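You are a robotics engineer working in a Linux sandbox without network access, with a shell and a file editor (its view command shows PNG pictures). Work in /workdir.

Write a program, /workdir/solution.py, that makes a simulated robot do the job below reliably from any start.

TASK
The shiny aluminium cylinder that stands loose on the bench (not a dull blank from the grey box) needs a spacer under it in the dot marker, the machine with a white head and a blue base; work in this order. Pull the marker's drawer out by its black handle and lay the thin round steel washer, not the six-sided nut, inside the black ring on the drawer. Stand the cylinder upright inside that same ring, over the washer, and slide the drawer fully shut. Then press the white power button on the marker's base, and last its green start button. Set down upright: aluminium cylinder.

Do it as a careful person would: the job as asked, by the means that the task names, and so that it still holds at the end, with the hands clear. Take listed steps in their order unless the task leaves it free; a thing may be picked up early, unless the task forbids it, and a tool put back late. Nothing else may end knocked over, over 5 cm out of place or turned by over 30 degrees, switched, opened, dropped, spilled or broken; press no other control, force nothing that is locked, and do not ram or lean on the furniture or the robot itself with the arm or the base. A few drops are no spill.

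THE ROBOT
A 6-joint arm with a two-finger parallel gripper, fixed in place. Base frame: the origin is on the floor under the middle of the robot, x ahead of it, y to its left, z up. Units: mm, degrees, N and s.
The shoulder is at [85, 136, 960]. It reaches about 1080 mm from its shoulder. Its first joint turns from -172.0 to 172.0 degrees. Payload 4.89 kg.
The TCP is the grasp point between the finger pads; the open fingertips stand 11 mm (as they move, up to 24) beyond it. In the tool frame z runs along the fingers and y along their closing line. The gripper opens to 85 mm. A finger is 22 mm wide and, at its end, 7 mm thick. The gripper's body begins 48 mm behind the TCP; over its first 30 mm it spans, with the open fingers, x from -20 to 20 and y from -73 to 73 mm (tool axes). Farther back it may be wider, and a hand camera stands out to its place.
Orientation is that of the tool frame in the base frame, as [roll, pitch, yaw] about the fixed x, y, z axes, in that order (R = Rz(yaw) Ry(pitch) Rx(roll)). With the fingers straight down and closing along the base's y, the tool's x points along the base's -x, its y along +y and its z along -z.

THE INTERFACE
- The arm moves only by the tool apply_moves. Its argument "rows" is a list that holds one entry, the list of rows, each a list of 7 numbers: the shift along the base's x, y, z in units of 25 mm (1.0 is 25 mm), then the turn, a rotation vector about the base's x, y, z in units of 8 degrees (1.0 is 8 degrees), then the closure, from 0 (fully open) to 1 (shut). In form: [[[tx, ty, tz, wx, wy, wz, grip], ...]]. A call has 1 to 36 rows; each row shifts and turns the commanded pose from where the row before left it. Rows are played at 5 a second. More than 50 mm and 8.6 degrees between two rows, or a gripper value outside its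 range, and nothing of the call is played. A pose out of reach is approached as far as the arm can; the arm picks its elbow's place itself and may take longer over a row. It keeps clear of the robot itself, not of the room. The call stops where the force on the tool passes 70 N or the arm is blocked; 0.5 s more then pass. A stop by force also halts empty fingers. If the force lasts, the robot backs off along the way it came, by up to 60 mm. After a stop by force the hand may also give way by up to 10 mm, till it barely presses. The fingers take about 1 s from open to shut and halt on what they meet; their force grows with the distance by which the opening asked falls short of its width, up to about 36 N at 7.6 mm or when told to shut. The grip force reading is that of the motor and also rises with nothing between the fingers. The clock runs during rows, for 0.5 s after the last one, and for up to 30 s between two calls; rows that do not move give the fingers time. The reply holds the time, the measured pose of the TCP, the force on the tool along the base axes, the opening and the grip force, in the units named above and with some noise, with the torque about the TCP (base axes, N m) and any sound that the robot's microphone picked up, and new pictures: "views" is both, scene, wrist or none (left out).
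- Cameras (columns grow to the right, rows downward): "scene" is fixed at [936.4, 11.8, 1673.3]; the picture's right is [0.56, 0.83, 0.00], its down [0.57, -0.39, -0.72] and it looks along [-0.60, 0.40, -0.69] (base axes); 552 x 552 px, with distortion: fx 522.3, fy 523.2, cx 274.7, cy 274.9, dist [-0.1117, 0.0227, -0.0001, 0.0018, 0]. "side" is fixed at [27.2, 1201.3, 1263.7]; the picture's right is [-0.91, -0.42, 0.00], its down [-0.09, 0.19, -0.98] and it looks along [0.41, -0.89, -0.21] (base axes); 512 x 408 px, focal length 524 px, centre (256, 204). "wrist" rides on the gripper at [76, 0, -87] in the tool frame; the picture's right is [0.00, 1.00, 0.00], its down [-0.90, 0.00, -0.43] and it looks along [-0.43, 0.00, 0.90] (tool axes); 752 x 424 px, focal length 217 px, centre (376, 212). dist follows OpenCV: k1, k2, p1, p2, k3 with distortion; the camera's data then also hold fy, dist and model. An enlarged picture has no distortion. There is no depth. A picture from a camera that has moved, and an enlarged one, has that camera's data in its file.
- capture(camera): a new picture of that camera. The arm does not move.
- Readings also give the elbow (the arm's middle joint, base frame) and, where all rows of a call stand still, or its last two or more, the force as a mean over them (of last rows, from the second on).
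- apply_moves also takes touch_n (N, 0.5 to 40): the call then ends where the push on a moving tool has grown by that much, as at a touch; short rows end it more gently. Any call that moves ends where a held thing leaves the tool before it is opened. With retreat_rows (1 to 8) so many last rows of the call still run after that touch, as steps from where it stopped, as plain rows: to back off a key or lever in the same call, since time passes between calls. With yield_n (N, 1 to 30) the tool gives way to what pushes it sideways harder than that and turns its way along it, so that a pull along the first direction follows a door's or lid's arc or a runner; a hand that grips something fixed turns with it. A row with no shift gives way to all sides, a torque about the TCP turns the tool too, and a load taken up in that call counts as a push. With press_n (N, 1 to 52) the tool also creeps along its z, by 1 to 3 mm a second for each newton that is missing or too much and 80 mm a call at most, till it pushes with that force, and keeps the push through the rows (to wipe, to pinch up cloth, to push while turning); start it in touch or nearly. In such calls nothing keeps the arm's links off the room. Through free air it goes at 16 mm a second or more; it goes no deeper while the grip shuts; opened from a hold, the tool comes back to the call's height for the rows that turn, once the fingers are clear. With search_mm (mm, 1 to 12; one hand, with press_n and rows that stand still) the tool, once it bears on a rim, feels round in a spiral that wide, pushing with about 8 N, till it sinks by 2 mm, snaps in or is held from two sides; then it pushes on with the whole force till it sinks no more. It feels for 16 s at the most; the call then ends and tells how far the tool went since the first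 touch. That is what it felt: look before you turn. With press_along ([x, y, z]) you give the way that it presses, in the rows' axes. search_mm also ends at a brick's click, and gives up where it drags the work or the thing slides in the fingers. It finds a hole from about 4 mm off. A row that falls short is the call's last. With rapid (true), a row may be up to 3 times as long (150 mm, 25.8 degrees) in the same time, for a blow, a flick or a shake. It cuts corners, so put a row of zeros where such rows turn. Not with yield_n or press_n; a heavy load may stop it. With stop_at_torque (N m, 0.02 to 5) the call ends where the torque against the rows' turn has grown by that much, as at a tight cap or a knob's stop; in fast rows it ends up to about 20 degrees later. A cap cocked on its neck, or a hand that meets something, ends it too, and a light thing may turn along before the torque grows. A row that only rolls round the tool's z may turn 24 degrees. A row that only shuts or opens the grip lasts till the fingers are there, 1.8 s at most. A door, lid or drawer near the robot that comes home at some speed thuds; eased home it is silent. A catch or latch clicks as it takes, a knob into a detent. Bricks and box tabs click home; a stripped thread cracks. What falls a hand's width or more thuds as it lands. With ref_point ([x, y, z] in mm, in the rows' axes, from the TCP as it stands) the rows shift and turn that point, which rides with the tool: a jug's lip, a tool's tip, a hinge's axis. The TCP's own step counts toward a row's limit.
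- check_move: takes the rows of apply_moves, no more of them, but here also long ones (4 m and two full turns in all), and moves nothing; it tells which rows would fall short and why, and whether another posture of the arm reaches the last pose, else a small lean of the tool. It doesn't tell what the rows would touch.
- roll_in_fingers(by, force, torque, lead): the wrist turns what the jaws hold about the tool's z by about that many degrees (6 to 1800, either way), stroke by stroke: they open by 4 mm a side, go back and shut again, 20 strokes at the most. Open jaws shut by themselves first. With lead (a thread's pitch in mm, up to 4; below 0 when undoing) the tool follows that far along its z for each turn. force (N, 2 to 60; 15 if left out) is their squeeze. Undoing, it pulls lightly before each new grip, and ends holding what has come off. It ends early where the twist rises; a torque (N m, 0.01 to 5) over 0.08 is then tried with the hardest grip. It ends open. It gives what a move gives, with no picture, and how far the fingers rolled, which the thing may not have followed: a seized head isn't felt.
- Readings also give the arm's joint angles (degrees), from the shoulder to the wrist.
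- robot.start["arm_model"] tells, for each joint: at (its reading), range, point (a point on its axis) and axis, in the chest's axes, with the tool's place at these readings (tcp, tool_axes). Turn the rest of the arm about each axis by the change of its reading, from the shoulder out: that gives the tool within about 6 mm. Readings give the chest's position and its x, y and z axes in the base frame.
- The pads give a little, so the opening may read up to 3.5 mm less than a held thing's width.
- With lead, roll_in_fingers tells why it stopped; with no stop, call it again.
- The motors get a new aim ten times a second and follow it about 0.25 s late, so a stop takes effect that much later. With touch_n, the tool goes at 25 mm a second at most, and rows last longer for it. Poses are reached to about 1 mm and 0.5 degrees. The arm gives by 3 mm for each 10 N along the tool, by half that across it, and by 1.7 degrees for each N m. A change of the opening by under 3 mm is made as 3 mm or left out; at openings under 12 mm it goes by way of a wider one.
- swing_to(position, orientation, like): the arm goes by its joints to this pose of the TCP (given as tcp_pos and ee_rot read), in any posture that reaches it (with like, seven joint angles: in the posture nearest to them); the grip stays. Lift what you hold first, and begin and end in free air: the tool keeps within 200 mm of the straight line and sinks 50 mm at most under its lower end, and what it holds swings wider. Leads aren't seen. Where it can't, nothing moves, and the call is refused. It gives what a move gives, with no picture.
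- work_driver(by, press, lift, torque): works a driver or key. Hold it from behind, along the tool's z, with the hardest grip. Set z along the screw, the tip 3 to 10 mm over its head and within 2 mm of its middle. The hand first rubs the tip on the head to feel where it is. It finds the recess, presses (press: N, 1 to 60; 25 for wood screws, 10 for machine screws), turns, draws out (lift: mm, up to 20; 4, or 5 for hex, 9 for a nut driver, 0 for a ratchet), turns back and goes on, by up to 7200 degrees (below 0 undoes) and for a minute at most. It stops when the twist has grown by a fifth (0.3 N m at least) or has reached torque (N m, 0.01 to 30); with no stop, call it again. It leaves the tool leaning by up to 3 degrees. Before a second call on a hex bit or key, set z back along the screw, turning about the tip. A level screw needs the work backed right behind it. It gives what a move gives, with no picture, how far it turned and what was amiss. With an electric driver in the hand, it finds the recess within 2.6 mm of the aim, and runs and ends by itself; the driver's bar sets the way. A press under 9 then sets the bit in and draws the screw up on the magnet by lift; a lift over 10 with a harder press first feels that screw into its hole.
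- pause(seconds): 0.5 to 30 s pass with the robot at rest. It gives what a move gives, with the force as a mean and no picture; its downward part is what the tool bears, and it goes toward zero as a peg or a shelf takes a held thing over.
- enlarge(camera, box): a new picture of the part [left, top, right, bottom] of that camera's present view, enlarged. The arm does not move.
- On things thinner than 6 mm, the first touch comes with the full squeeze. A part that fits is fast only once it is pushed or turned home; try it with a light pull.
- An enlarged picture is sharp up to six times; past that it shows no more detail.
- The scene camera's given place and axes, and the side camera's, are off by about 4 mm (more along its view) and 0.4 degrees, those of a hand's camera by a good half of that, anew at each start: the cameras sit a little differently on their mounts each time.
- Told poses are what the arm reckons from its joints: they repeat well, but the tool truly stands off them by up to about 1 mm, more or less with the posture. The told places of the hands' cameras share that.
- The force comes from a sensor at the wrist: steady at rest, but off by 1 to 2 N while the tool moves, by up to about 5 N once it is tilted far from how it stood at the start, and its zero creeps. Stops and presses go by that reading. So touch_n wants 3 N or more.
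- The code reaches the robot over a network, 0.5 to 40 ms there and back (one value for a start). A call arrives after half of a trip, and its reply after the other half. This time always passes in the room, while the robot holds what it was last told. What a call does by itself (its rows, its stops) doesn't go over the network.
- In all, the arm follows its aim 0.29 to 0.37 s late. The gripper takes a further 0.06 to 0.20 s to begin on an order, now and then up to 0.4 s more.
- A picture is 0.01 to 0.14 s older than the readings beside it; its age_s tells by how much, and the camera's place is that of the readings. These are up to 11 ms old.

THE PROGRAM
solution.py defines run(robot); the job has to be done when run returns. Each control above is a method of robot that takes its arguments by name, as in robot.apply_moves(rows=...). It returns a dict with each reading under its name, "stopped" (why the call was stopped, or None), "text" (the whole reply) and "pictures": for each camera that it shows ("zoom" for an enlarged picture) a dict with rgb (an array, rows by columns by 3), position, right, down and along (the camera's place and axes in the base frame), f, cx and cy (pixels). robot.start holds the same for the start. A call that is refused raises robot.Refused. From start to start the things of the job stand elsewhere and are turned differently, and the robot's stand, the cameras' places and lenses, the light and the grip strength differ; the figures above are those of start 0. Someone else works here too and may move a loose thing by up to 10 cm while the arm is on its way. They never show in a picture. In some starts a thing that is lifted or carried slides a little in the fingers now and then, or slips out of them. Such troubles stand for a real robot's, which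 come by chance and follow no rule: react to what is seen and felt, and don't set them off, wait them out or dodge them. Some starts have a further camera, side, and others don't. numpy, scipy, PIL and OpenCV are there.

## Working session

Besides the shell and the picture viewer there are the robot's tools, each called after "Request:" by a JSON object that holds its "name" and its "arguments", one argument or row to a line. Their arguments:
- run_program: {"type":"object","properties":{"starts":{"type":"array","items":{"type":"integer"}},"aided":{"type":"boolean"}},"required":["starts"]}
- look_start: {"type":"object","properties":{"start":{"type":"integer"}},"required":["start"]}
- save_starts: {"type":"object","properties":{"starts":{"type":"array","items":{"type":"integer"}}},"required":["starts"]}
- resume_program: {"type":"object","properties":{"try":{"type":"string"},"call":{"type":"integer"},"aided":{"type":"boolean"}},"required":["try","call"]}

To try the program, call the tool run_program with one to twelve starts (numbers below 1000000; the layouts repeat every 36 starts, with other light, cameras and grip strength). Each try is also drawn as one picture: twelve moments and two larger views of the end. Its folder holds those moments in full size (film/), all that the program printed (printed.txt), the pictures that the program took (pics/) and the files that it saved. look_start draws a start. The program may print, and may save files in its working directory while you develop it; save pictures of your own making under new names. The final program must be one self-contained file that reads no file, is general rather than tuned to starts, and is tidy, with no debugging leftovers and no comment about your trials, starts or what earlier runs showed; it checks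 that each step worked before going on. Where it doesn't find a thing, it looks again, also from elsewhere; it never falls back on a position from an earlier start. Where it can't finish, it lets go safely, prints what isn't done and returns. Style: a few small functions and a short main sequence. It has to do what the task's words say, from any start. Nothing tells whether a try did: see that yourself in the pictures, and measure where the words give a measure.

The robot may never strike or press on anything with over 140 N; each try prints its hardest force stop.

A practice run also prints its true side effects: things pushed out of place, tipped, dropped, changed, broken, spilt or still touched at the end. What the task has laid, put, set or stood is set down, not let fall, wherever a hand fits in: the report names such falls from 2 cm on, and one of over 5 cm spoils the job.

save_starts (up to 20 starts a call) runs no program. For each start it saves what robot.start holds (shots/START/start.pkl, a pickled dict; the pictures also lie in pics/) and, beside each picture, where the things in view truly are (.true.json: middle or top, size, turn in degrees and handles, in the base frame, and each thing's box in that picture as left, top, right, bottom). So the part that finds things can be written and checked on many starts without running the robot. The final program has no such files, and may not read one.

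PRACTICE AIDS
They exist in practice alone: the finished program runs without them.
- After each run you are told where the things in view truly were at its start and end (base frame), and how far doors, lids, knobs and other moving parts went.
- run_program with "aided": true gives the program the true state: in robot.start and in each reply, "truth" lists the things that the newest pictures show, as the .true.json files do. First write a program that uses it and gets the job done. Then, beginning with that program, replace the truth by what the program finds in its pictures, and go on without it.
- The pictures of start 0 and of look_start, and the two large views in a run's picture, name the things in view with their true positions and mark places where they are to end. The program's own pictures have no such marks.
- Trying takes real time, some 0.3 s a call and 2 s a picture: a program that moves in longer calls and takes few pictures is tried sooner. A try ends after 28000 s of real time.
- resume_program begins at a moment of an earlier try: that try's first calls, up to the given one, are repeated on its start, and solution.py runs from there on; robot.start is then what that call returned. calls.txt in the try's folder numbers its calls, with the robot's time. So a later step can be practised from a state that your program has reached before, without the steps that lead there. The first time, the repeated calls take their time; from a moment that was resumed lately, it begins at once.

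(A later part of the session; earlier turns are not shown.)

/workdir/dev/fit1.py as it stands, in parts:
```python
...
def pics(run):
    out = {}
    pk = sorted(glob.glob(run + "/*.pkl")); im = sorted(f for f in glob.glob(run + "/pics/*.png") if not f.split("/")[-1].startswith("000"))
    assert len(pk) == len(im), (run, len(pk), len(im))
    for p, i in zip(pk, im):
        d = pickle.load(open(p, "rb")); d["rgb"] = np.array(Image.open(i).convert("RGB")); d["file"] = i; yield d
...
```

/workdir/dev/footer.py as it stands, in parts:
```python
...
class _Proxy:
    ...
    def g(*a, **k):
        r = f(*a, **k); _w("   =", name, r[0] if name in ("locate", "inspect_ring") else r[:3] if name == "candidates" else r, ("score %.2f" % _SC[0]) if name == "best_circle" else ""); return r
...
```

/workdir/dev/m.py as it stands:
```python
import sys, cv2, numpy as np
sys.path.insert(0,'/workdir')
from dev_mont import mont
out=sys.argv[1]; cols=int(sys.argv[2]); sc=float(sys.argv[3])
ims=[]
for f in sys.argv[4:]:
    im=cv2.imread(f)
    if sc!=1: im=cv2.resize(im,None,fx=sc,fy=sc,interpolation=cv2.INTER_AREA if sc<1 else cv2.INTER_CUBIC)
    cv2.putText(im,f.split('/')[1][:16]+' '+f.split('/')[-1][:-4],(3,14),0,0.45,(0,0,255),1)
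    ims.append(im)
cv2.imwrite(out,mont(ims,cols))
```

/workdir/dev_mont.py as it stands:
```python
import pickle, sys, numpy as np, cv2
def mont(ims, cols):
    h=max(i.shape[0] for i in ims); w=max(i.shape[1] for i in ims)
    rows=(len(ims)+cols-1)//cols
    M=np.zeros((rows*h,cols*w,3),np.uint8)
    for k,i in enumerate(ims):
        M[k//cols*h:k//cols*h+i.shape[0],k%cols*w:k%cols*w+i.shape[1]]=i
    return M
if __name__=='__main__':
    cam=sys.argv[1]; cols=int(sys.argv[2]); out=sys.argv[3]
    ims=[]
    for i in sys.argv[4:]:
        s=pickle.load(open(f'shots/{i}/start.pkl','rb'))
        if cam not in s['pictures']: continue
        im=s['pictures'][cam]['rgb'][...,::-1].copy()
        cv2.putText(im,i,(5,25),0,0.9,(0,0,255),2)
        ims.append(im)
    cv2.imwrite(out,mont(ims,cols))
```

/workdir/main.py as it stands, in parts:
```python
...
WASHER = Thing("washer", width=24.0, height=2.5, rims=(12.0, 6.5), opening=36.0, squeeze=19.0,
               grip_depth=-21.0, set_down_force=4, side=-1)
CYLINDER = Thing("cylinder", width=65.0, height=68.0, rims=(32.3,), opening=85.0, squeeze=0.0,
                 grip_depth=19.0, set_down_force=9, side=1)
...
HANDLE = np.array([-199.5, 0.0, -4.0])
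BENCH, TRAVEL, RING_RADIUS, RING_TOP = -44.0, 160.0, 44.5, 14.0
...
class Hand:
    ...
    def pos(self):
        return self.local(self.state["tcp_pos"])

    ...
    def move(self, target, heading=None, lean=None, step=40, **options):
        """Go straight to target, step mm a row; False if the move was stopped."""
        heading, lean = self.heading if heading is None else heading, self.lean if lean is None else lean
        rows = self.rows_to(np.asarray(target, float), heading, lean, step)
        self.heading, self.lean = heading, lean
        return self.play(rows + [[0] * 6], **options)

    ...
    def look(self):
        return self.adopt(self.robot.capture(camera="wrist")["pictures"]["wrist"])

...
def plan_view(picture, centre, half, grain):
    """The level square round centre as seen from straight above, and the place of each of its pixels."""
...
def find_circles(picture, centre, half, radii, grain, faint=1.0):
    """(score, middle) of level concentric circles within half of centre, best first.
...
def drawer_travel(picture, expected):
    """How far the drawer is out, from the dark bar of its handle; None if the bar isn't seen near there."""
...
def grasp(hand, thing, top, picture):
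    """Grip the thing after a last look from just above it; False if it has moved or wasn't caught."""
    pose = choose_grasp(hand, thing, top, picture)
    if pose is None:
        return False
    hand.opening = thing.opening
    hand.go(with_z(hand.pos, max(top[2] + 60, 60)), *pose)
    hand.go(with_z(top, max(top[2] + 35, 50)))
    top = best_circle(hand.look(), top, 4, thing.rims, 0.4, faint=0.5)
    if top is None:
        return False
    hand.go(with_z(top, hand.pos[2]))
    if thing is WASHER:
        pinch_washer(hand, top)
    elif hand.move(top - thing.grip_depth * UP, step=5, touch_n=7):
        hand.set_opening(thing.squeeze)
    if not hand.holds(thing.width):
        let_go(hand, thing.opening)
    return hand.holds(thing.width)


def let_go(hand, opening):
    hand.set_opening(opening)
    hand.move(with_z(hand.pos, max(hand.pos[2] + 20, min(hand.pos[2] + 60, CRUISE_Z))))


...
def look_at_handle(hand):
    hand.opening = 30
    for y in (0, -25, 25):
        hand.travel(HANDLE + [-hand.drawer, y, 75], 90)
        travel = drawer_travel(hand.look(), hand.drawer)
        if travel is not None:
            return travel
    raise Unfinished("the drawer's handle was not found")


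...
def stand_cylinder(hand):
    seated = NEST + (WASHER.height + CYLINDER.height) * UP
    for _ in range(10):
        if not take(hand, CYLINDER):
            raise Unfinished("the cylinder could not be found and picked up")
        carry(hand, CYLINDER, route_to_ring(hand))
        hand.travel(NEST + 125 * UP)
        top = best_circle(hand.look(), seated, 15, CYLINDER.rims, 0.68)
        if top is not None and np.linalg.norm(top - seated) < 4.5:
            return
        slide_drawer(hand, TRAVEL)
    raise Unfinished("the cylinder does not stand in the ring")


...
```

Request:
{"name": "run_program", "arguments": {
  "starts": [2,7,42,50],
  "aided": true
}}

```text
start 2: the program ran to its end; ended at 219 s after 158 calls; force stops 0; side effects: none; picture: runs/020_start2/film.png
truly, at the start (base frame, mm): marker drawer middle [601.0, 629.0, 939.0], slid to 0.0 (shut 0.0, open 160.0); washer middle [619.0, 307.0, 901.0], turned 159.0 degrees; marker nest top [637.0, 665.0, 944.0], turned 45.0 degrees; turned aluminium part middle [277.0, 573.0, 934.0], turned -133.0 degrees; marker power button middle [470.0, 654.0, 935.0], slid to -0.0 (shut 0.0, open 4.0); marker start button middle [626.0, 498.0, 935.0], slid to -0.0 (shut 0.0, open 4.0)
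truly, at the end (base frame, mm): marker drawer middle [601.0, 629.0, 939.0], slid to 0.0 (shut 0.0, open 160.0); washer middle [635.0, 663.0, 945.0], turned 160.0 degrees; marker nest top [637.0, 665.0, 944.0], turned 45.0 degrees; turned aluminium part middle [638.0, 664.0, 981.0], turned -133.0 degrees; marker power button middle [470.0, 654.0, 935.0], slid to -0.0 (shut 0.0, open 4.0); marker start button middle [626.0, 498.0, 935.0], slid to -0.0 (shut 0.0, open 4.0); nut middle [671.0, 388.0, 904.0], turned 45.0 degrees; bench scale middle [792.0, 283.0, 909.0], turned -45.0 degrees; left side bench drawer middle [688.0, 411.0, 777.0], slid to 0.0 (shut 0.0, open 425.0); raw aluminium blank middle [961.0, 501.0, 938.0], turned 169.0 degrees; bench scale tare button middle [770.0, 183.0, 919.0], slid to -0.0 (shut 0.0, open 2.0); raw aluminium blank middle [1026.0, 566.0, 938.0], turned -160.0 degrees; raw aluminium blank middle [1028.0, 434.0, 938.0], turned 107.0 degrees
truly, parts that move: marker drawer slides from 0 (shut) to 160 (open) mm: 0 at the start, 0 to 160 on the way, 0 at the end; marker power button slides from 0 (shut) to 4 (open) mm: -0 at the start, -0 to -0 on the way, -0 at the end; marker start button slides from 0 (shut) to 4 (open) mm: -0 at the start, -0 to -0 on the way, -0 at the end; left side bench drawer slides from 0 (shut) to 425 (open) mm: 0 at the start, 0 to 0 on the way, 0 at the end; bench scale tare button slides from 0 (shut) to 2 (open) mm: -0 at the start, -0 to -0 on the way, -0 at the end
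dropping at [-227.2  -29.6   47.6]
Done.

start 7: the program ran to its end; ended at 215 s after 152 calls; force stops 0; side effects: none; picture: runs/020_start7/film.png
truly, at the start (base frame, mm): marker drawer middle [601.0, 700.0, 939.0], slid to 0.0 (shut 0.0, open 160.0); washer middle [577.0, 462.0, 901.0], turned 66.0 degrees; marker nest top [636.0, 735.0, 944.0], turned 45.0 degrees; turned aluminium part middle [351.0, 602.0, 934.0], turned -132.0 degrees; marker power button middle [470.0, 725.0, 935.0], slid to -0.0 (shut 0.0, open 4.0); marker start button middle [626.0, 569.0, 935.0], slid to -0.0 (shut 0.0, open 4.0)
truly, at the end (base frame, mm): marker drawer middle [601.0, 700.0, 939.0], slid to 0.0 (shut 0.0, open 160.0); washer middle [635.0, 734.0, 945.0], turned 63.0 degrees; marker nest top [636.0, 735.0, 944.0], turned 45.0 degrees; turned aluminium part middle [637.0, 736.0, 981.0], turned -135.0 degrees; marker power button middle [470.0, 725.0, 935.0], slid to -0.0 (shut 0.0, open 4.0); marker start button middle [626.0, 569.0, 935.0], slid to -0.0 (shut 0.0, open 4.0); marking stylus middle [636.0, 735.0, 1052.0], slid to -0.0 (shut 0.0, open 24.0); nut middle [687.0, 475.0, 904.0], turned 45.0 degrees; bench scale middle [792.0, 354.0, 909.0], turned -45.0 degrees; raw aluminium blank middle [961.0, 572.0, 938.0], turned 169.0 degrees; bench scale tare button middle [770.0, 254.0, 919.0], slid to -0.0 (shut 0.0, open 2.0); raw aluminium blank middle [1026.0, 637.0, 938.0], turned -160.0 degrees; raw aluminium blank middle [1028.0, 505.0, 938.0], turned 107.0 degrees
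truly, parts that move: marker drawer slides from 0 (shut) to 160 (open) mm: 0 at the start, 0 to 160 on the way, 0 at the end; marker power button slides from 0 (shut) to 4 (open) mm: -0 at the start, -0 to -0 on the way, -0 at the end; marker start button slides from 0 (shut) to 4 (open) mm: -0 at the start, -0 to -0 on the way, -0 at the end; marking stylus slides from 0 (shut) to 24 (open) mm: -0 at the start, -0 to 15.5 on the way, -0 at the end; bench scale tare button slides from 0 (shut) to 2 (open) mm: -0 at the start, -0 to -0 on the way, -0 at the end; left side bench drawer slides from 0 (shut) to 425 (open) mm: 0 at the start, 0 to 0 on the way, 0 at the end
dropping at [-233.2  -22.7   47.3]
Done.

start 42: the program ran to its end; ended at 258 s after 176 calls; force stops 0; side effects: none; picture: runs/020_start42/film.png
truly, at the start (base frame, mm): marker drawer middle [601.0, 629.0, 939.0], slid to 0.0 (shut 0.0, open 160.0); washer middle [627.0, 291.0, 901.0], turned 3.0 degrees; marker nest top [637.0, 665.0, 944.0], turned 45.0 degrees; turned aluminium part middle [388.0, 551.0, 934.0], turned -134.0 degrees; marker power button middle [470.0, 654.0, 935.0], slid to -0.0 (shut 0.0, open 4.0); marker start button middle [626.0, 498.0, 935.0], slid to -0.0 (shut 0.0, open 4.0); bench scale tare button middle [770.0, 183.0, 919.0], slid to -0.0 (shut 0.0, open 2.0); bench scale middle [792.0, 283.0, 909.0], turned -45.0 degrees
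truly, at the end (base frame, mm): marker drawer middle [601.0, 629.0, 939.0], slid to 0.0 (shut 0.0, open 160.0); washer middle [636.0, 663.0, 945.0], turned -3.0 degrees; marker nest top [637.0, 665.0, 944.0], turned 45.0 degrees; turned aluminium part middle [636.0, 664.0, 981.0], turned -134.0 degrees; marker power button middle [470.0, 654.0, 935.0], slid to -0.0 (shut 0.0, open 4.0); marker start button middle [626.0, 498.0, 935.0], slid to -0.0 (shut 0.0, open 4.0); marking stylus middle [637.0, 665.0, 1052.0], slid to -0.0 (shut 0.0, open 24.0); nut middle [758.0, 475.0, 904.0], turned 45.0 degrees; bench scale middle [792.0, 283.0, 909.0], turned -45.0 degrees; raw aluminium blank middle [961.0, 501.0, 938.0], turned 169.0 degrees; bench scale tare button middle [770.0, 183.0, 919.0], slid to -0.0 (shut 0.0, open 2.0); raw aluminium blank middle [1026.0, 566.0, 938.0], turned -160.0 degrees; raw aluminium blank middle [1028.0, 434.0, 938.0], turned 107.0 degrees
truly, parts that move: marker drawer slides from 0 (shut) to 160 (open) mm: 0 at the start, 0 to 160 on the way, 0 at the end; marker power button slides from 0 (shut) to 4 (open) mm: -0 at the start, -0 to -0 on the way, -0 at the end; marker start button slides from 0 (shut) to 4 (open) mm: -0 at the start, -0 to -0 on the way, -0 at the end; bench scale tare button slides from 0 (shut) to 2 (open) mm: -0 at the start, -0 to -0 on the way, -0 at the end; marking stylus slides from 0 (shut) to 24 (open) mm: -0 at the start, -0 to 15.5 on the way, -0 at the end; left side bench drawer slides from 0 (shut) to 425 (open) mm: 0 at the start, 0 to 0 on the way, 0 at the end
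dropping at [-230.8   -3.1   46.6]
Done.

start 50: the program ran to its end; ended at 237 s after 161 calls; force stops 0; side effects: none; picture: runs/020_start50/film.png
truly, at the start (base frame, mm): marker drawer middle [601.0, 629.0, 939.0], slid to 0.0 (shut 0.0, open 160.0); washer middle [588.0, 438.0, 901.0], turned 82.0 degrees; marker nest top [637.0, 665.0, 944.0], turned 45.0 degrees; turned aluminium part middle [484.0, 781.0, 934.0], turned 48.0 degrees; marker power button middle [470.0, 654.0, 935.0], slid to -0.0 (shut 0.0, open 4.0); marker start button middle [626.0, 498.0, 935.0], slid to -0.0 (shut 0.0, open 4.0); marking stylus middle [637.0, 665.0, 1052.0], slid to -0.0 (shut 0.0, open 24.0)
truly, at the end (base frame, mm): marker drawer middle [601.0, 629.0, 939.0], slid to 0.0 (shut 0.0, open 160.0); washer middle [635.0, 662.0, 945.0], turned 76.0 degrees; marker nest top [637.0, 665.0, 944.0], turned 45.0 degrees; turned aluminium part middle [636.0, 665.0, 981.0], turned 48.0 degrees; marker power button middle [470.0, 654.0, 935.0], slid to -0.0 (shut 0.0, open 4.0); marker start button middle [626.0, 498.0, 935.0], slid to -0.0 (shut 0.0, open 4.0); marking stylus middle [637.0, 665.0, 1052.0], slid to -0.0 (shut 0.0, open 24.0); nut middle [757.0, 474.0, 904.0], turned 45.0 degrees; bench scale middle [792.0, 283.0, 909.0], turned -45.0 degrees; left side bench drawer middle [688.0, 411.0, 777.0], slid to 0.0 (shut 0.0, open 425.0); raw aluminium blank middle [961.0, 501.0, 938.0], turned 169.0 degrees; bench scale tare button middle [770.0, 183.0, 919.0], slid to -0.0 (shut 0.0, open 2.0); raw aluminium blank middle [1028.0, 434.0, 938.0], turned 107.0 degrees
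truly, parts that move: marker drawer slides from 0 (shut) to 160 (open) mm: 0 at the start, 0 to 160 on the way, 0 at the end; marker power button slides from 0 (shut) to 4 (open) mm: -0 at the start, -0 to -0 on the way, -0 at the end; marker start button slides from 0 (shut) to 4 (open) mm: -0 at the start, -0 to -0 on the way, -0 at the end; marking stylus slides from 0 (shut) to 24 (open) mm: -0 at the start, -0 to 15.5 on the way, -0 at the end; left side bench drawer slides from 0 (shut) to 425 (open) mm: 0 at the start, 0 to 0 on the way, 0 at the end; bench scale tare button slides from 0 (shut) to 2 (open) mm: -0 at the start, -0 to -0 on the way, -0 at the end
dropping at [-234.2  -38.8   47.4]
Done.
```

```bash
cd /workdir && cp main.py dev/main_v4.py; python dev/s.py runs/020* | cut -c1-200 | grep -v "^    [0-9]* lay_washer>carry>let_go"; for d in runs/020*; do echo "$d zoom: $(grep -A1 'zoom enlarge' $d/log.txt | grep -o 'score.*' | tr -d 'score\n')  last look: $(grep -A1 'grasp>look' $d/log.txt | grep -o 'score.*' | tr -d 'score\n') seated: $(grep -A1 'stand_cylinder>look' $d/log.txt | grep -o '\[.*' )"; done; grep "pinch_washer" runs/020_start42/log.txt | cut -d'>' -f4- | cut -c1-110 | head -14
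```

```text
== runs/020_start2 158 calls dropping at [-227.2  -29.6   47.6]
Done. cpu 3.167594553 mount [-0.6  0.3  0.4  0.2  0.2 -0. ]
    pinches 10 lookouts 4 releases 3 drags 0 slid 0    end: {'washer': [-1.6, 1.4, 0.4], 'turned': [1.2, 0.0, 36.4]}
== runs/020_start42 176 calls dropping at [-230.8   -3.1   46.6]
Done. cpu 3.63102575 mount [ 1.4  1.  -1.1 -0.2 -0.1  0. ]
    pinches 12 lookouts 4 releases 3 drags 0 slid 0    end: {'washer': [-1.2, -0.5, 0.8], 'turned': [-0.5, 0.2, 36.8]}
== runs/020_start50 161 calls dropping at [-234.2  -38.8   47.4]
Done. cpu 3.370270498 mount [ 0.2 -0.6  0.2 -0.2  0.1 -0. ]
    pinches 10 lookouts 4 releases 3 drags 0 slid 0    end: {'washer': [-3.1, -0.7, 0.6], 'turned': [-0.3, 0.7, 36.6]}
== runs/020_start7 152 calls dropping at [-233.2  -22.7   47.3]
Done. cpu 3.241450414 mount [-0.8 -1.3 -3.4 -0.3 -0.  -0. ]
    112 stand_cylinder>carry>carry t149 [-260.    -0.4   73.9] | turned [-260.0, -1.2, 54.0] tilt 0 rel [0.0, -0.8, -19.9]
    pinches 6 lookouts 4 releases 3 drags 0 slid 0    end: {'washer': [-1.9, -0.1, 0.0], 'turned': [1.0, -0.1, 36.0]}
runs/020_start2 zoom:  0.23 0.00 0.23 0.68 0.62  last look:  0.97 0.65 0.96 seated: [-158.3   -1.8   70.5] score 0.78
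runs/020_start42 zoom:  0.21 0.00 0.20 0.55 0.00 0.52 0.57  last look:  0.93 0.37 0.44 0.88 seated: [-159.4   -0.9   70.5] score 0.72
runs/020_start50 zoom:  0.23 0.00 0.23 0.55 0.70  last look:  0.96 0.49 0.94 seated: [-159.6   -0.1   70.5] score 0.78
runs/020_start7 zoom:  0.23 0.00 0.22 0.66 0.59  last look:  0.93 0.55 0.95 seated: [-158.8   -0.7   70.5] score 0.80
pinch_washer>feel_down t67 [-270.  -257.8  -15.6] h0 l0 F [0.0, -0.1, 2.3] op 36.5  
pinch_washer>feel_down t69 [-270.  -258.   -21.2] h0 l0 F [0.2, -0.4, 2.5] op 36.9  stopped in row 6: touch
pinch_washer t70 [-270.  -258.1  -21.3] h0 l0 F [-1.8, -0.7, 8.9] op 36.9  
pinch_washer>set_opening t72 [-269.7 -258.   -20.5] h0 l0 F [-2.2, -1.5, 12.2] op 23.2  
feel_down t115 [-230.8   -4.1   28.7] h0 l0 F [0.0, -1.2, 1.7] op 36.5  
feel_down t117 [-230.7   -4.3   22.6] h0 l0 F [-0.1, -0.8, 1.6] op 36.5  stopped in row 8: touch

set_opening t120 [-230.3   -4.    23.6] h0 l0 F [-1.3, -1.7, 11.8] op 23.6  
set_opening t122 [-230.3   -4.    23.6] h0 l0 F [-0.7, -1.0, 0.8] op 29.6  

set_opening t125 [-229.9   -3.6   23.6] h5 l0 F [-0.6, 1.0, 11.7] op 23.6  
set_opening t127 [-230.    -3.6   23.6] h5 l0 F [-1.0, -0.5, 1.3] op 29.6  

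set_opening t130 [-229.6   -4.1   23.7] h10 l0 F [-1.6, -1.7, 10.8] op 23.9  
```

```bash
cd /workdir && for s in 12 13 17; do echo "== $s $(wc -l < runs/013_start$s/printed.txt)"; awk '{k=$(NF-2); if(k!=p){printf "%s:%s(t%s) ", substr($1,1,4), k, $(NF-1)}; p=k}' runs/013_start$s/printed.txt | cut -c1-600; echo; done; grep -B4 -A12 "^112 " runs/020_start7/log.txt | cut -c1-140
```

```text
== 12 4
1.19:-15.4](t1) 3.10:-39.3](t0) 4.5:](t0) stop:-9.7](t0) 

== 13 3
1.30:-15.6](t1) 21.0:-21.3](t0) 25.9:-39.7](t0) 

== 17 3
1.29:-14.7](t1) 16.5:](t0) stop:-9.4](t0) 

110 stand_cylinder>carry>carry t147 [-260.8  102.4   74. ] h-60 l0 F [0.4, 0.1, -6.7] op 64.9  
      TRUE turned aluminium part [-260.1  102.    57. ] tilt 0  rel [  0.7  -0.4 -17. ]
111 stand_cylinder>carry>carry>has_slid>look capture
   = has_slid False 
112 stand_cylinder>carry>carry t149 [-260.    -0.4   73.9] h-60 l0 F [0.3, -0.1, -5.6] op 64.9  
      TRUE turned aluminium part [-260.    -1.2   54. ] tilt 0  rel [  0.   -0.8 -19.9]
113 stand_cylinder>carry>carry>has_slid>look capture
   = has_slid False 
114 stand_cylinder>carry>carry t151 [-160.4    0.5   74. ] h-60 l0 F [0.0, -0.6, -5.4] op 64.9  
      TRUE turned aluminium part [-159.6    0.3   53. ] tilt 0  rel [  0.8  -0.1 -21. ]
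115 stand_cylinder>carry>carry t152 [-159.    -0.2   73.8] h-60 l0 F [-0.6, -0.4, -6.0] op 64.9  
      TRUE turned aluminium part [-158.8   -0.4   53. ] tilt 0  rel [  0.1  -0.1 -20.8]
116 stand_cylinder>carry>carry>feel_down t153 [-159.3   -0.4   56. ] h-60 l0 F [0.3, -0.2, -5.4] op 64.9  
      TRUE turned aluminium part [-158.8   -0.4   35. ] tilt 0  rel [  0.4   0.  -21. ]
117 stand_cylinder>carry>carry>feel_down t155 [-159.2   -0.3   56. ] h-60 l0 F [0.3, 0.1, -4.1] op 64.9  stopped in row 5: touch
118 stand_cylinder>carry>carry>let_go>set_opening t157 [-159.2   -0.3   56. ] h-60 l0 F [-0.1, 0.2, 0.4] op 85.3  
      TRUE turned aluminium part [-158.8   -0.4   36. ] tilt 0  rel [  0.4  -0.1 -20. ]
```

```bash
cd /workdir && python - <<'EOF'
s=open('main.py').read()
def rep(a,b,n=1):
    global s
    assert s.count(a)==n,(a,s.count(a))
    s=s.replace(a,b)
rep("top, 4, thing.rims, 0.4, faint=0.5)","top, 4, thing.rims, 0.3 if thing is WASHER else 0.55, faint=0.5)")
rep("seated, 15, CYLINDER.rims, 0.68)","seated, 15, CYLINDER.rims, 0.55)")
rep('''    for y in (0, -25, 25):
        hand.travel(HANDLE + [-hand.drawer, y, 75], 90)
        travel = drawer_travel(hand.look(), hand.drawer)
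''','''    for inward, y in ((0, 0), (0, -25), (55, 0), (110, 0), (TRAVEL, 0), (0, 25)):
        expected = max(hand.drawer - inward, 0)
        hand.travel(HANDLE + [-expected, y, 75], 90)
        travel = drawer_travel(hand.look(), expected)
''')
open('main.py','w').write(s)
EOF
cat > dev/exp_cyl.py <<'EOF'

# experiment: let the cylinder go on the way the first time
_carry = carry
_n_off = [0]
def carry(hand, thing, route):
    if _n_off[0] == 0 and thing is CYLINDER:
        _n_off[0] += 1
        route = [np.array(p, float) for p in route]
        key = int(abs(hand.robot.start["tcp_pos"][0] * 10 + hand.pos[0] * 100))
        rng = np.random.default_rng(key)
        high = route[-1][2]
        route[-1] = np.array([rng.uniform(*RANGE), 0, high])
        for p in route:
            if not hand.move(p, step=30): break
        print("dropping at", hand.pos.round(1))
        let_go(hand, 85)
        return
    _carry(hand, thing, route)
RANGE = (-232, -166)
EOF
cat main.py dev/exp_cyl.py dev/footer.py > solution.py
```

```text
(no output)
```

Request:
{"name": "run_program", "arguments": {
  "starts": [2,4,5,8,10,11],
  "aided": true
}}

```text
start 2: the program ran to its end; ended at 179 s after 124 calls; force stops 0; side effects: none; picture: runs/021_start2/film.png
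truly, at the start (base frame, mm): marker drawer middle [601.0, 629.0, 939.0], slid to 0.0 (shut 0.0, open 160.0); washer middle [619.0, 307.0, 901.0], turned 159.0 degrees; marker nest top [637.0, 665.0, 944.0], turned 45.0 degrees; turned aluminium part middle [277.0, 573.0, 934.0], turned -133.0 degrees; marker power button middle [470.0, 654.0, 935.0], slid to -0.0 (shut 0.0, open 4.0); marker start button middle [626.0, 498.0, 935.0], slid to -0.0 (shut 0.0, open 4.0)
truly, at the end (base frame, mm): marker drawer middle [601.0, 629.0, 939.0], slid to 0.0 (shut 0.0, open 160.0); washer middle [635.0, 662.0, 945.0], turned 159.0 degrees; marker nest top [637.0, 665.0, 944.0], turned 45.0 degrees; turned aluminium part middle [635.0, 665.0, 981.0], turned -141.0 degrees; marker power button middle [470.0, 654.0, 935.0], slid to -0.0 (shut 0.0, open 4.0); marker start button middle [626.0, 498.0, 935.0], slid to -0.0 (shut 0.0, open 4.0); nut middle [671.0, 388.0, 904.0], turned 45.0 degrees; bench scale middle [792.0, 283.0, 909.0], turned -45.0 degrees; left side bench drawer middle [688.0, 411.0, 777.0], slid to 0.0 (shut 0.0, open 425.0); raw aluminium blank middle [961.0, 501.0, 938.0], turned 169.0 degrees; bench scale tare button middle [770.0, 183.0, 919.0], slid to -0.0 (shut 0.0, open 2.0); raw aluminium blank middle [1026.0, 566.0, 938.0], turned -160.0 degrees; raw aluminium blank middle [1028.0, 434.0, 938.0], turned 107.0 degrees
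truly, parts that move: marker drawer slides from 0 (shut) to 160 (open) mm: 0 at the start, 0 to 160 on the way, 0 at the end; marker power button slides from 0 (shut) to 4 (open) mm: -0 at the start, -0 to -0 on the way, -0 at the end; marker start button slides from 0 (shut) to 4 (open) mm: -0 at the start, -0 to -0 on the way, -0 at the end; left side bench drawer slides from 0 (shut) to 425 (open) mm: 0 at the start, 0 to 0 on the way, 0 at the end; bench scale tare button slides from 0 (shut) to 2 (open) mm: -0 at the start, -0 to -0 on the way, -0 at the end
dropping at [-170.7    0.8   72.6]
Done.

start 4: the program ran to its end; ended at 221 s after 192 calls; force stops 0; side effects: none; picture: runs/021_start4/film.png
truly, at the start (base frame, mm): marker drawer middle [601.0, 558.0, 939.0], slid to 0.0 (shut 0.0, open 160.0); washer middle [578.0, 259.0, 901.0], turned 122.0 degrees; marker nest top [637.0, 594.0, 944.0], turned 45.0 degrees; turned aluminium part middle [286.0, 526.0, 934.0], turned 45.0 degrees; marker power button middle [470.0, 583.0, 935.0], slid to -0.0 (shut 0.0, open 4.0); marker start button middle [626.0, 428.0, 935.0], slid to -0.0 (shut 0.0, open 4.0)
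truly, at the end (base frame, mm): marker drawer middle [488.0, 445.0, 939.0], slid to 160.0 (shut 0.0, open 160.0); washer middle [523.0, 480.0, 945.0], turned 121.0 degrees; marker nest top [523.0, 481.0, 944.0], turned 45.0 degrees; turned aluminium part middle [453.0, 409.0, 978.0], turned 42.0 degrees; marker power button middle [470.0, 583.0, 935.0], slid to -0.0 (shut 0.0, open 4.0); marker start button middle [626.0, 428.0, 935.0], slid to -0.0 (shut 0.0, open 4.0); marking stylus middle [637.0, 594.0, 1052.0], slid to -0.0 (shut 0.0, open 24.0); nut middle [653.0, 300.0, 904.0], turned 45.0 degrees; bench scale middle [792.0, 212.0, 909.0], turned -45.0 degrees; bench scale tare button middle [770.0, 112.0, 919.0], slid to -0.0 (shut 0.0, open 2.0)
truly, parts that move: marker drawer slides from 0 (shut) to 160 (open) mm: 0 at the start, 0 to 160 on the way, 160 at the end; marker power button slides from 0 (shut) to 4 (open) mm: -0 at the start, -0 to -0 on the way, -0 at the end; marker start button slides from 0 (shut) to 4 (open) mm: -0 at the start, -0 to -0 on the way, -0 at the end; marking stylus slides from 0 (shut) to 24 (open) mm: -0 at the start, -0 to -0 on the way, -0 at the end; bench scale tare button slides from 0 (shut) to 2 (open) mm: -0 at the start, -0 to -0 on the way, -0 at the end; left side bench drawer slides from 0 (shut) to 425 (open) mm: 0 at the start, 0 to 0 on the way, 0 at the end
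dropping at [-260.2  102.4   73.5]
Stopped because the cylinder could not be found and picked up. Not done: stand the cylinder on it; shut the drawer; press the power button; press the start button

start 5: the program ran to its end; ended at 191 s after 150 calls; force stops 0; side effects: none; picture: runs/021_start5/film.png
truly, at the start (base frame, mm): marker drawer middle [530.0, 629.0, 939.0], slid to 0.0 (shut 0.0, open 160.0); washer middle [575.0, 365.0, 901.0], turned 169.0 degrees; marker nest top [566.0, 665.0, 944.0], turned 45.0 degrees; turned aluminium part middle [260.0, 624.0, 934.0], turned -140.0 degrees; marker power button middle [400.0, 654.0, 935.0], slid to -0.0 (shut 0.0, open 4.0); marker start button middle [555.0, 498.0, 935.0], slid to -0.0 (shut 0.0, open 4.0); bench scale tare button middle [699.0, 183.0, 919.0], slid to -0.0 (shut 0.0, open 2.0)
truly, at the end (base frame, mm): marker drawer middle [417.0, 516.0, 939.0], slid to 160.0 (shut 0.0, open 160.0); washer middle [452.0, 550.0, 945.0], turned 168.0 degrees; marker nest top [453.0, 551.0, 944.0], turned 45.0 degrees; turned aluminium part middle [432.0, 531.0, 992.0], turned -139.0 degrees; marker power button middle [400.0, 654.0, 935.0], slid to -0.0 (shut 0.0, open 4.0); marker start button middle [555.0, 498.0, 935.0], slid to -0.0 (shut 0.0, open 4.0); nut middle [701.0, 488.0, 904.0], turned 45.0 degrees; left side bench drawer middle [617.0, 411.0, 777.0], slid to 0.0 (shut 0.0, open 425.0); bench scale middle [721.0, 283.0, 909.0], turned -45.0 degrees
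truly, parts that move: marker drawer slides from 0 (shut) to 160 (open) mm: 0 at the start, 0 to 160 on the way, 160 at the end; marker power button slides from 0 (shut) to 4 (open) mm: -0 at the start, -0 to -0 on the way, -0 at the end; marker start button slides from 0 (shut) to 4 (open) mm: -0 at the start, -0 to -0 on the way, -0 at the end; bench scale tare button slides from 0 (shut) to 2 (open) mm: -0 at the start, -0 to -0 on the way, -0 at the end; left side bench drawer slides from 0 (shut) to 425 (open) mm: 0 at the start, 0 to 0 on the way, 0 at the end
dropping at [-189.     0.4   72.7]
Stopped because the cylinder could not be found and picked up. Not done: stand the cylinder on it; shut the drawer; press the power button; press the start button

start 8: the program ran to its end; ended at 200 s after 169 calls; force stops 0; side effects: none; picture: runs/021_start8/film.png
truly, at the start (base frame, mm): marker drawer middle [636.0, 664.0, 939.0], slid to 0.0 (shut 0.0, open 160.0); washer middle [508.0, 394.0, 901.0], turned -7.0 degrees; marker nest top [672.0, 700.0, 944.0], turned 45.0 degrees; turned aluminium part middle [364.0, 568.0, 934.0], turned 130.0 degrees; marker power button middle [506.0, 689.0, 935.0], slid to -0.0 (shut 0.0, open 4.0); marker start button middle [661.0, 534.0, 935.0], slid to -0.0 (shut 0.0, open 4.0)
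truly, at the end (base frame, mm): marker drawer middle [524.0, 552.0, 939.0], slid to 159.5 (shut 0.0, open 160.0); washer middle [558.0, 586.0, 945.0], turned -2.0 degrees; marker nest top [559.0, 587.0, 944.0], turned 45.0 degrees; turned aluminium part middle [508.0, 539.0, 986.0], turned 129.0 degrees; marker power button middle [506.0, 689.0, 935.0], slid to -0.0 (shut 0.0, open 4.0); marker start button middle [661.0, 534.0, 935.0], slid to -0.0 (shut 0.0, open 4.0); marking stylus middle [672.0, 700.0, 1052.0], slid to -0.0 (shut 0.0, open 24.0); nut middle [718.0, 435.0, 904.0], turned 45.0 degrees; bench scale middle [827.0, 318.0, 909.0], turned -45.0 degrees; bench scale tare button middle [805.0, 218.0, 919.0], slid to -0.0 (shut 0.0, open 2.0)
truly, parts that move: marker drawer slides from 0 (shut) to 160 (open) mm: 0 at the start, 0 to 160 on the way, 159.5 at the end; marker power button slides from 0 (shut) to 4 (open) mm: -0 at the start, -0 to -0 on the way, -0 at the end; marker start button slides from 0 (shut) to 4 (open) mm: -0 at the start, -0 to -0 on the way, -0 at the end; marking stylus slides from 0 (shut) to 24 (open) mm: -0 at the start, -0 to -0 on the way, -0 at the end; bench scale tare button slides from 0 (shut) to 2 (open) mm: -0 at the start, -0 to -0 on the way, -0 at the end; left side bench drawer slides from 0 (shut) to 425 (open) mm: 0 at the start, 0 to 0 on the way, 0 at the end
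dropping at [-218.3    0.6   73.5]
Stopped because the cylinder could not be found and picked up. Not done: stand the cylinder on it; shut the drawer; press the power button; press the start button

start 10: the program ran to its end; ended at 216 s after 187 calls; force stops 0; side effects: none; picture: runs/021_start10/film.png
truly, at the start (base frame, mm): marker drawer middle [601.0, 559.0, 939.0], slid to 0.0 (shut 0.0, open 160.0); washer middle [685.0, 282.0, 901.0], turned 58.0 degrees; marker nest top [636.0, 594.0, 944.0], turned 45.0 degrees; turned aluminium part middle [339.0, 647.0, 934.0], turned -139.0 degrees; marker power button middle [470.0, 583.0, 935.0], slid to -0.0 (shut 0.0, open 4.0); marker start button middle [626.0, 428.0, 935.0], slid to -0.0 (shut 0.0, open 4.0)
truly, at the end (base frame, mm): marker drawer middle [488.0, 445.0, 939.0], slid to 160.0 (shut 0.0, open 160.0); washer middle [524.0, 481.0, 945.0], turned 61.0 degrees; marker nest top [523.0, 481.0, 944.0], turned 45.0 degrees; turned aluminium part middle [471.0, 433.0, 986.0], turned -122.0 degrees; marker power button middle [470.0, 583.0, 935.0], slid to -0.0 (shut 0.0, open 4.0); marker start button middle [626.0, 428.0, 935.0], slid to -0.0 (shut 0.0, open 4.0); marking stylus middle [636.0, 594.0, 1052.0], slid to -0.0 (shut 0.0, open 24.0); nut middle [735.0, 381.0, 904.0], turned 45.0 degrees; left side bench drawer middle [688.0, 340.0, 777.0], slid to 0.0 (shut 0.0, open 425.0); bench scale middle [792.0, 212.0, 909.0], turned -45.0 degrees; bench scale tare button middle [770.0, 112.0, 919.0], slid to -0.0 (shut 0.0, open 2.0)
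truly, parts that move: marker drawer slides from 0 (shut) to 160 (open) mm: 0 at the start, 0 to 160 on the way, 160 at the end; marker power button slides from 0 (shut) to 4 (open) mm: -0 at the start, -0 to -0 on the way, -0 at the end; marker start button slides from 0 (shut) to 4 (open) mm: -0 at the start, -0 to -0 on the way, -0 at the end; marking stylus slides from 0 (shut) to 24 (open) mm: -0 at the start, -0 to -0 on the way, -0 at the end; left side bench drawer slides from 0 (shut) to 425 (open) mm: 0 at the start, 0 to 0 on the way, 0 at the end; bench scale tare button slides from 0 (shut) to 2 (open) mm: -0 at the start, -0 to -0 on the way, -0 at the end
dropping at [-220.3    0.6   71.9]
Stopped because the cylinder could not be found and picked up. Not done: stand the cylinder on it; shut the drawer; press the power button; press the start button

start 11: the program ran to its end; ended at 322 s after 227 calls; force stops 0; side effects: none; picture: runs/021_start11/film.png
truly, at the start (base frame, mm): marker drawer middle [636.0, 594.0, 939.0], slid to 0.0 (shut 0.0, open 160.0); washer middle [668.0, 282.0, 901.0], turned 145.0 degrees; marker nest top [672.0, 629.0, 944.0], turned 45.0 degrees; turned aluminium part middle [338.0, 626.0, 934.0], turned -138.0 degrees; marker power button middle [506.0, 619.0, 935.0], slid to -0.0 (shut 0.0, open 4.0); marker start button middle [661.0, 463.0, 935.0], slid to -0.0 (shut 0.0, open 4.0)
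truly, at the end (base frame, mm): marker drawer middle [636.0, 594.0, 939.0], slid to 0.0 (shut 0.0, open 160.0); washer middle [671.0, 628.0, 945.0], turned 142.0 degrees; marker nest top [672.0, 629.0, 944.0], turned 45.0 degrees; turned aluminium part middle [673.0, 629.0, 981.0], turned -136.0 degrees; marker power button middle [506.0, 619.0, 935.0], slid to -0.0 (shut 0.0, open 4.0); marker start button middle [661.0, 463.0, 935.0], slid to -0.0 (shut 0.0, open 4.0); marking stylus middle [672.0, 629.0, 1052.0], slid to -0.0 (shut 0.0, open 24.0); nut middle [800.0, 446.0, 904.0], turned 45.0 degrees; bench scale middle [827.0, 247.0, 909.0], turned -45.0 degrees; raw aluminium blank middle [996.0, 466.0, 938.0], turned 169.0 degrees; bench scale tare button middle [805.0, 148.0, 919.0], slid to -0.0 (shut 0.0, open 2.0); raw aluminium blank middle [1061.0, 531.0, 938.0], turned -160.0 degrees; raw aluminium blank middle [1064.0, 399.0, 938.0], turned 107.0 degrees
truly, parts that move: marker drawer slides from 0 (shut) to 160 (open) mm: 0 at the start, 0 to 160 on the way, 0 at the end; marker power button slides from 0 (shut) to 4 (open) mm: -0 at the start, -0 to -0 on the way, -0 at the end; marker start button slides from 0 (shut) to 4 (open) mm: -0 at the start, -0 to -0 on the way, -0 at the end; marking stylus slides from 0 (shut) to 24 (open) mm: -0 at the start, -0 to 15.5 on the way, -0 at the end; bench scale tare button slides from 0 (shut) to 2 (open) mm: -0 at the start, -0 to -0 on the way, -0 at the end
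dropping at [-259.8  102.1   73.6]
Done.
```

```bash
cd /workdir && f() { grep -v "reaches\|TRUE nut\|has_slid>\|travel t" | cut -c1-175 | sed 's/stand_cylinder>//; s/carry>carry/carry/; s/take>//; s/turned aluminium part/cyl/'; }; awk '/stand_cylinder>carry/{p=1} p' runs/021_start4/log.txt | f | sed -n '5,62p'; echo; awk '/stand_cylinder>carry/{p=1} p' runs/021_start11/log.txt | f | sed -n '7,14p'; for s in 5 8 10; do grep "TRUE turned" runs/021_start$s/log.txt | tail -1; done
```

```text
      TRUE cyl [-295.9  200.4   10.8] tilt 0  rel [ -0.    0.1 -16.7]
84 carry t118 [-260.   101.8   27.9] h0 l0 F [-0.2, -1.0, -5.7] op 64.4  
      TRUE cyl [-260.5  101.4   10.8] tilt 1  rel [ -0.5  -0.4 -17.1]
85 carry t120 [-260.2  102.4   73.5] h0 l0 F [0.5, -1.0, -0.2] op 50.8  stopped in row 3: the held thing left the tool; the commanded pose is now the measured o
      TRUE cyl [-260.5  101.4  -11.2] tilt 0  rel [ -0.3  -1.  -84.7]
86 carry>let_go>set_opening t122 [-260.2  102.6   73.7] h0 l0 F [0.6, -0.9, -0.2] op 85.3  
87 carry>let_go t123 [-260.3  102.6  110.2] h0 l0 F [0.5, -1.1, -1.2] op 85.3  
89 look capture
   = best_circle None score 0.38
92 slide_drawer>look_at_handle>look capture
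   = drawer_travel 160.0 
95 sightings>look capture
   = candidates [array([-259.6,  100.9,   24. ]), array([ 126.2, -357.6,   24. ]), array([-189.3,   32.5,   68. ])] 
98 sightings>look capture
   = best_circle [-260.2  101.    24. ] score 0.91
   = confirm [-260.2  101.    24. ] 
   = choose_grasp (-75, 0) 
100 grasp t140 [-299.1  100.4   83.3] h-75 l0 F [0.8, -0.8, 0.0] op 85.0  
101 grasp t141 [-260.2  101.6   59. ] h-75 l0 F [0.2, -1.6, -0.3] op 85.3  
102 grasp>look capture
   = best_circle [-260.1  101.1   24. ] score 0.89
103 grasp t142 [-259.6  100.6   59.4] h-75 l0 F [0.2, -1.8, -0.2] op 85.3  
104 grasp t145 [-260.2  101.4    5.7] h-75 l0 F [0.7, -1.6, 0.2] op 85.0  
105 grasp>set_opening t147 [-260.5  101.9    6. ] h-75 l0 F [0.3, -1.9, 0.5] op 64.8  
      TRUE cyl [-261.2  100.7  -11.2] tilt 0  rel [ -0.7  -1.1 -17.2]
   = has_slid False 
107 carry t148 [-260.9  101.9   26.9] h-75 l0 F [0.7, -0.8, -7.0] op 64.8  
      TRUE cyl [-261.9  101.4    9.8] tilt 0  rel [ -1.   -0.4 -17.1]
   = has_slid False 
109 carry t150 [-259.6  101.6   74.2] h-75 l0 F [0.5, -1.1, -5.9] op 64.8  
      TRUE cyl [-259.8  100.7   56.8] tilt 0  rel [ -0.1  -0.8 -17.4]
   = has_slid False 
111 carry t152 [-259.9    0.4   74.6] h-75 l0 F [0.2, -0.7, -6.8] op 64.4  
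      TRUE cyl [-260.4   -0.4   50.8] tilt 0  rel [ -0.5  -0.8 -23.8]
   = has_slid True 
113 carry>feel_down t154 [-260.1    0.2   56.2] h-75 l0 F [0.9, 0.0, -4.3] op 64.4  
      TRUE cyl [-260.4   -0.4   32.8] tilt 0  rel [ -0.4  -0.6 -23.4]
114 carry>feel_down t155 [-260.1    0.    56.1] h-75 l0 F [0.9, -0.3, -4.7] op 64.4  stopped in row 5: touch
115 carry>let_go>set_opening t157 [-260.1    0.    56.1] h-75 l0 F [1.0, -0.8, 0.1] op 85.3  
116 carry>let_go t158 [-260.3    0.   109.8] h-75 l0 F [0.8, -1.2, -0.4] op 85.3  
118 look capture
   = best_circle None score 0.36
121 slide_drawer>look_at_handle>look capture
   = drawer_travel 160.0 
124 sightings>look capture
   = candidates [array([-260.6,   -1. ,   68. ]), array([-189.2,   32.5,   68. ]), array([-196.6,   37.4,   68. ])] 
127 sightings>look capture
   = best_circle None score 0.60
   = confirm None 
130 sightings>look capture
   = best_circle None score 0.56
   = confirm None 
132 sightings>look capture
   = candidates [array([-260.9,   -0.4,   68. ]), array([-177.4,   51.1,   68. ]), array([-169.1,   49.6,   68. ])] 
135 sightings>look capture
   = best_circle None score 0.59
   = confirm None 
138 sightings>look capture

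      TRUE cyl [-260.5  102.    11.6] tilt 0  rel [  0.2   0.2 -15.6]
135 carry t190 [-259.8  102.1   73.6] h0 l0 F [0.1, 0.3, -0.7] op 46.4  stopped in row 3: the held thing left the tool; the commanded pose is now the measured o
      TRUE cyl [-259.1  102.   -10.4] tilt 0  rel [  0.7  -0.1 -84. ]
136 carry>let_go>set_opening t192 [-259.8  102.1   73.6] h0 l0 F [-0.1, 0.3, -0.4] op 85.2  
137 carry>let_go t193 [-259.7  102.2  110.4] h0 l0 F [0.1, 0.1, -1.0] op 85.2  
139 look capture
   = best_circle None score 0.41
142 slide_drawer>look_at_handle>look capture
      TRUE turned aluminium part [-189.     0.    48.3] tilt 0  rel [  0.3  -0.3 -25.3]
      TRUE turned aluminium part [-229.2    2.6   41.8] tilt 17  rel [-10.9   2.  -31.8]
      TRUE turned aluminium part [-230.3    3.1   42.6] tilt 16  rel [128.7   3.2  35.3]
```

```bash
cd /workdir && cat > dev/tilt.py <<'EOF'
import sys; sys.path.insert(0,"/workdir/dev")
from fit1 import *
from scipy.spatial.transform import Rotation
def tipped(picture, pivot, degrees):
    spin = Rotation.from_euler("y", degrees, degrees=True)
    axes = {name: spin.apply(picture[name]) for name in ("right", "down", "along")}
    return dict(picture, position=pivot + spin.apply(picture["position"] - pivot), **axes)
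def dark_rim(picture, top):
    view, points = M.plan_view(picture, top, 32, 1)
    r = np.linalg.norm(points - top, axis=-1)
    return np.median(view[(r > 27) & (r < 30)]) / np.median(view[r < 22])
def search(d, rims, faint=0.5):
    fits=[]
    for x in range(-290,-130,16):
        for tilt,z in [(0,69),(0,82)]+[(t,76) for t in (-24,-20,-16,-12,12,16,20,24)]:
            pivot=np.array([x,0,z],float); p=tipped(d,pivot,-tilt)
            for s,top in M.find_circles(p,pivot,10,rims,0.7,faint)[:1]:
                fits.append((round(float(s),2),tilt,z,top.round(1),round(float(dark_rim(p,top)),2)))
    return sorted(fits,key=lambda f:-f[0])
if __name__=="__main__":
  files=[]
  for run in sys.argv[1:]:
    n=0
    for d in pics(run):
        t=d["truth"].get("turned aluminium part")
        if "stand_cyl" not in d["who"] or not(110<d["tcp"][2]<150) or abs(d["tcp"][1])>8: continue
        n+=1
        if n>3: break
        files.append(d["file"])
        print(run[-7:],d["tcp"].round(),"TRUE",t and t["local"],t and t.get("tilt"))
        for rims in ([32.3],[30.5]):
            f=search(d,rims); good=[g for g in f if g[4]>0.6]
            print("    ",rims,"best",f[0],"| ok",good[0], "next", next((g[:3] for g in good if g[1:3]!=good[0][1:3]),None))
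  print(" ".join(files),file=open("view/files.txt","w"))
EOF
python dev/tilt.py runs/021_start{2,4,5,8} | sed 's/array//g'; python dev/m.py view/a.png 3 0.55 $(cat view/files.txt | cut -d' ' -f1-9)
```

```text
_start2 [-160.   -0.  125.] TRUE [-159.9    2.3   36.4] 0
     [32.3] best (0.8, 0, 69, ([-159.9,    1.7,   69. ]), 1.02) | ok (0.8, 0, 69, ([-159.9,    1.7,   69. ]), 1.02) next (0.73, -20, 76)
     [30.5] best (0.79, -12, 76, ([-164.2,    1.4,   76. ]), 0.99) | ok (0.79, -12, 76, ([-164.2,    1.4,   76. ]), 0.99) next (0.77, 0, 69)
_start4 [-160.    0.  125.] TRUE [-260.5  101.4  -11.2] 0
     [32.3] best (0.96, 0, 69, ([-180.8,   -0.7,   69. ]), 0.34) | ok (0.54, 0, 69, ([-189.9,    4.9,   69. ]), 0.92) next (0.54, 12, 76)
     [30.5] best (0.96, -16, 76, ([-184.9,   -0.7,   76. ]), 0.33) | ok (0.65, 24, 76, ([-184.8,    5.6,   76. ]), 0.81) next (0.38, 0, 82)
_start4 [-160.    0.  125.] TRUE [-260.4   -0.4   32.8] 0
     [32.3] best (0.95, 0, 69, ([-180.7,   -0.6,   69. ]), 0.34) | ok (0.7, 0, 69, ([-259.9,   -1.1,   69. ]), 1.0) next (0.68, -20, 76)
     [30.5] best (0.96, -16, 76, ([-184.9,   -0.7,   76. ]), 0.33) | ok (0.77, 24, 76, ([-255.2,   -1.9,   76. ]), 1.11) next (0.75, 20, 76)
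_start4 [-301.   -1.  143.] TRUE [-260.4   -0.4   32.8] 0
     [32.3] best (0.61, 0, 69, ([-261.4,   -1.8,   69. ]), 0.99) | ok (0.61, 0, 69, ([-261.4,   -1.8,   69. ]), 0.99) next (0.56, 0, 82)
     [30.5] best (0.72, 0, 69, ([-259.8,   -1.2,   69. ]), 1.0) | ok (0.72, 0, 69, ([-259.8,   -1.2,   69. ]), 1.0) next (0.57, -20, 76)
_start5 [-160.   -1.  125.] TRUE [-189.     0.    48.3] 0
     [32.3] best (0.75, 0, 82, ([-189.7,   -0.6,   82. ]), 1.3) | ok (0.75, 0, 82, ([-189.7,   -0.6,   82. ]), 1.3) next (0.72, -16, 76)
     [30.5] best (0.74, 0, 82, ([-188.1,    0.1,   82. ]), 1.3) | ok (0.74, 0, 82, ([-188.1,    0.1,   82. ]), 1.3) next (0.66, -24, 76)
_start5 [-220.    0.  143.] TRUE [-189.     0.    48.3] 0
     [32.3] best (0.76, 0, 82, ([-189.1,    0.4,   82. ]), 1.0) | ok (0.76, 0, 82, ([-189.1,    0.4,   82. ]), 1.0) next (0.75, -12, 76)
     [30.5] best (0.79, 0, 82, ([-187.4,   -0.1,   82. ]), 1.0) | ok (0.79, 0, 82, ([-187.4,   -0.1,   82. ]), 1.0) next (0.73, -16, 76)
_start5 [-221.    0.  144.] TRUE [-189.     0.    48.3] 0
     [32.3] best (0.75, 0, 82, ([-189.1,   -0.2,   82. ]), 1.01) | ok (0.75, 0, 82, ([-189.1,   -0.2,   82. ]), 1.01) next (0.73, -12, 76)
     [30.5] best (0.8, 0, 82, ([-187.2,   -0.1,   82. ]), 0.99) | ok (0.8, 0, 82, ([-187.2,   -0.1,   82. ]), 0.99) next (0.73, -16, 76)
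_start8 [-160.   -0.  125.] TRUE [-229.2    2.6   41.8] 17
     [32.3] best (0.9, 0, 69, ([-237.5,    2.1,   69. ]), 1.0) | ok (0.9, 0, 69, ([-237.5,    2.1,   69. ]), 1.0) next (0.88, 16, 76)
     [30.5] best (0.9, -16, 76, ([-238.8,    1.7,   76. ]), 1.0) | ok (0.9, -16, 76, ([-238.8,    1.7,   76. ]), 1.0) next (0.9, -12, 76)
_start8 [-275.    3.  143.] TRUE [-229.2    2.6   41.8] 17
     [32.3] best (0.75, -12, 76, ([-239.3,    2.4,   76. ]), 1.1) | ok (0.75, -12, 76, ([-239.3,    2.4,   76. ]), 1.1) next (0.74, -16, 76)
     [30.5] best (0.76, -20, 76, ([-239.3,    2.6,   76. ]), 1.12) | ok (0.76, -20, 76, ([-239.3,    2.6,   76. ]), 1.12) next (0.75, -24, 76)
_start8 [-275.    3.  143.] TRUE [-229.2    2.6   41.8] 17
     [32.3] best (0.73, -12, 76, ([-239.3,    2.4,   76. ]), 1.11) | ok (0.73, -12, 76, ([-239.3,    2.4,   76. ]), 1.11) next (0.72, -16, 76)
     [30.5] best (0.74, -24, 76, ([-239.9,    2.6,   76. ]), 1.12) | ok (0.74, -24, 76, ([-239.9,    2.6,   76. ]), 1.12) next (0.74, -20, 76)
```

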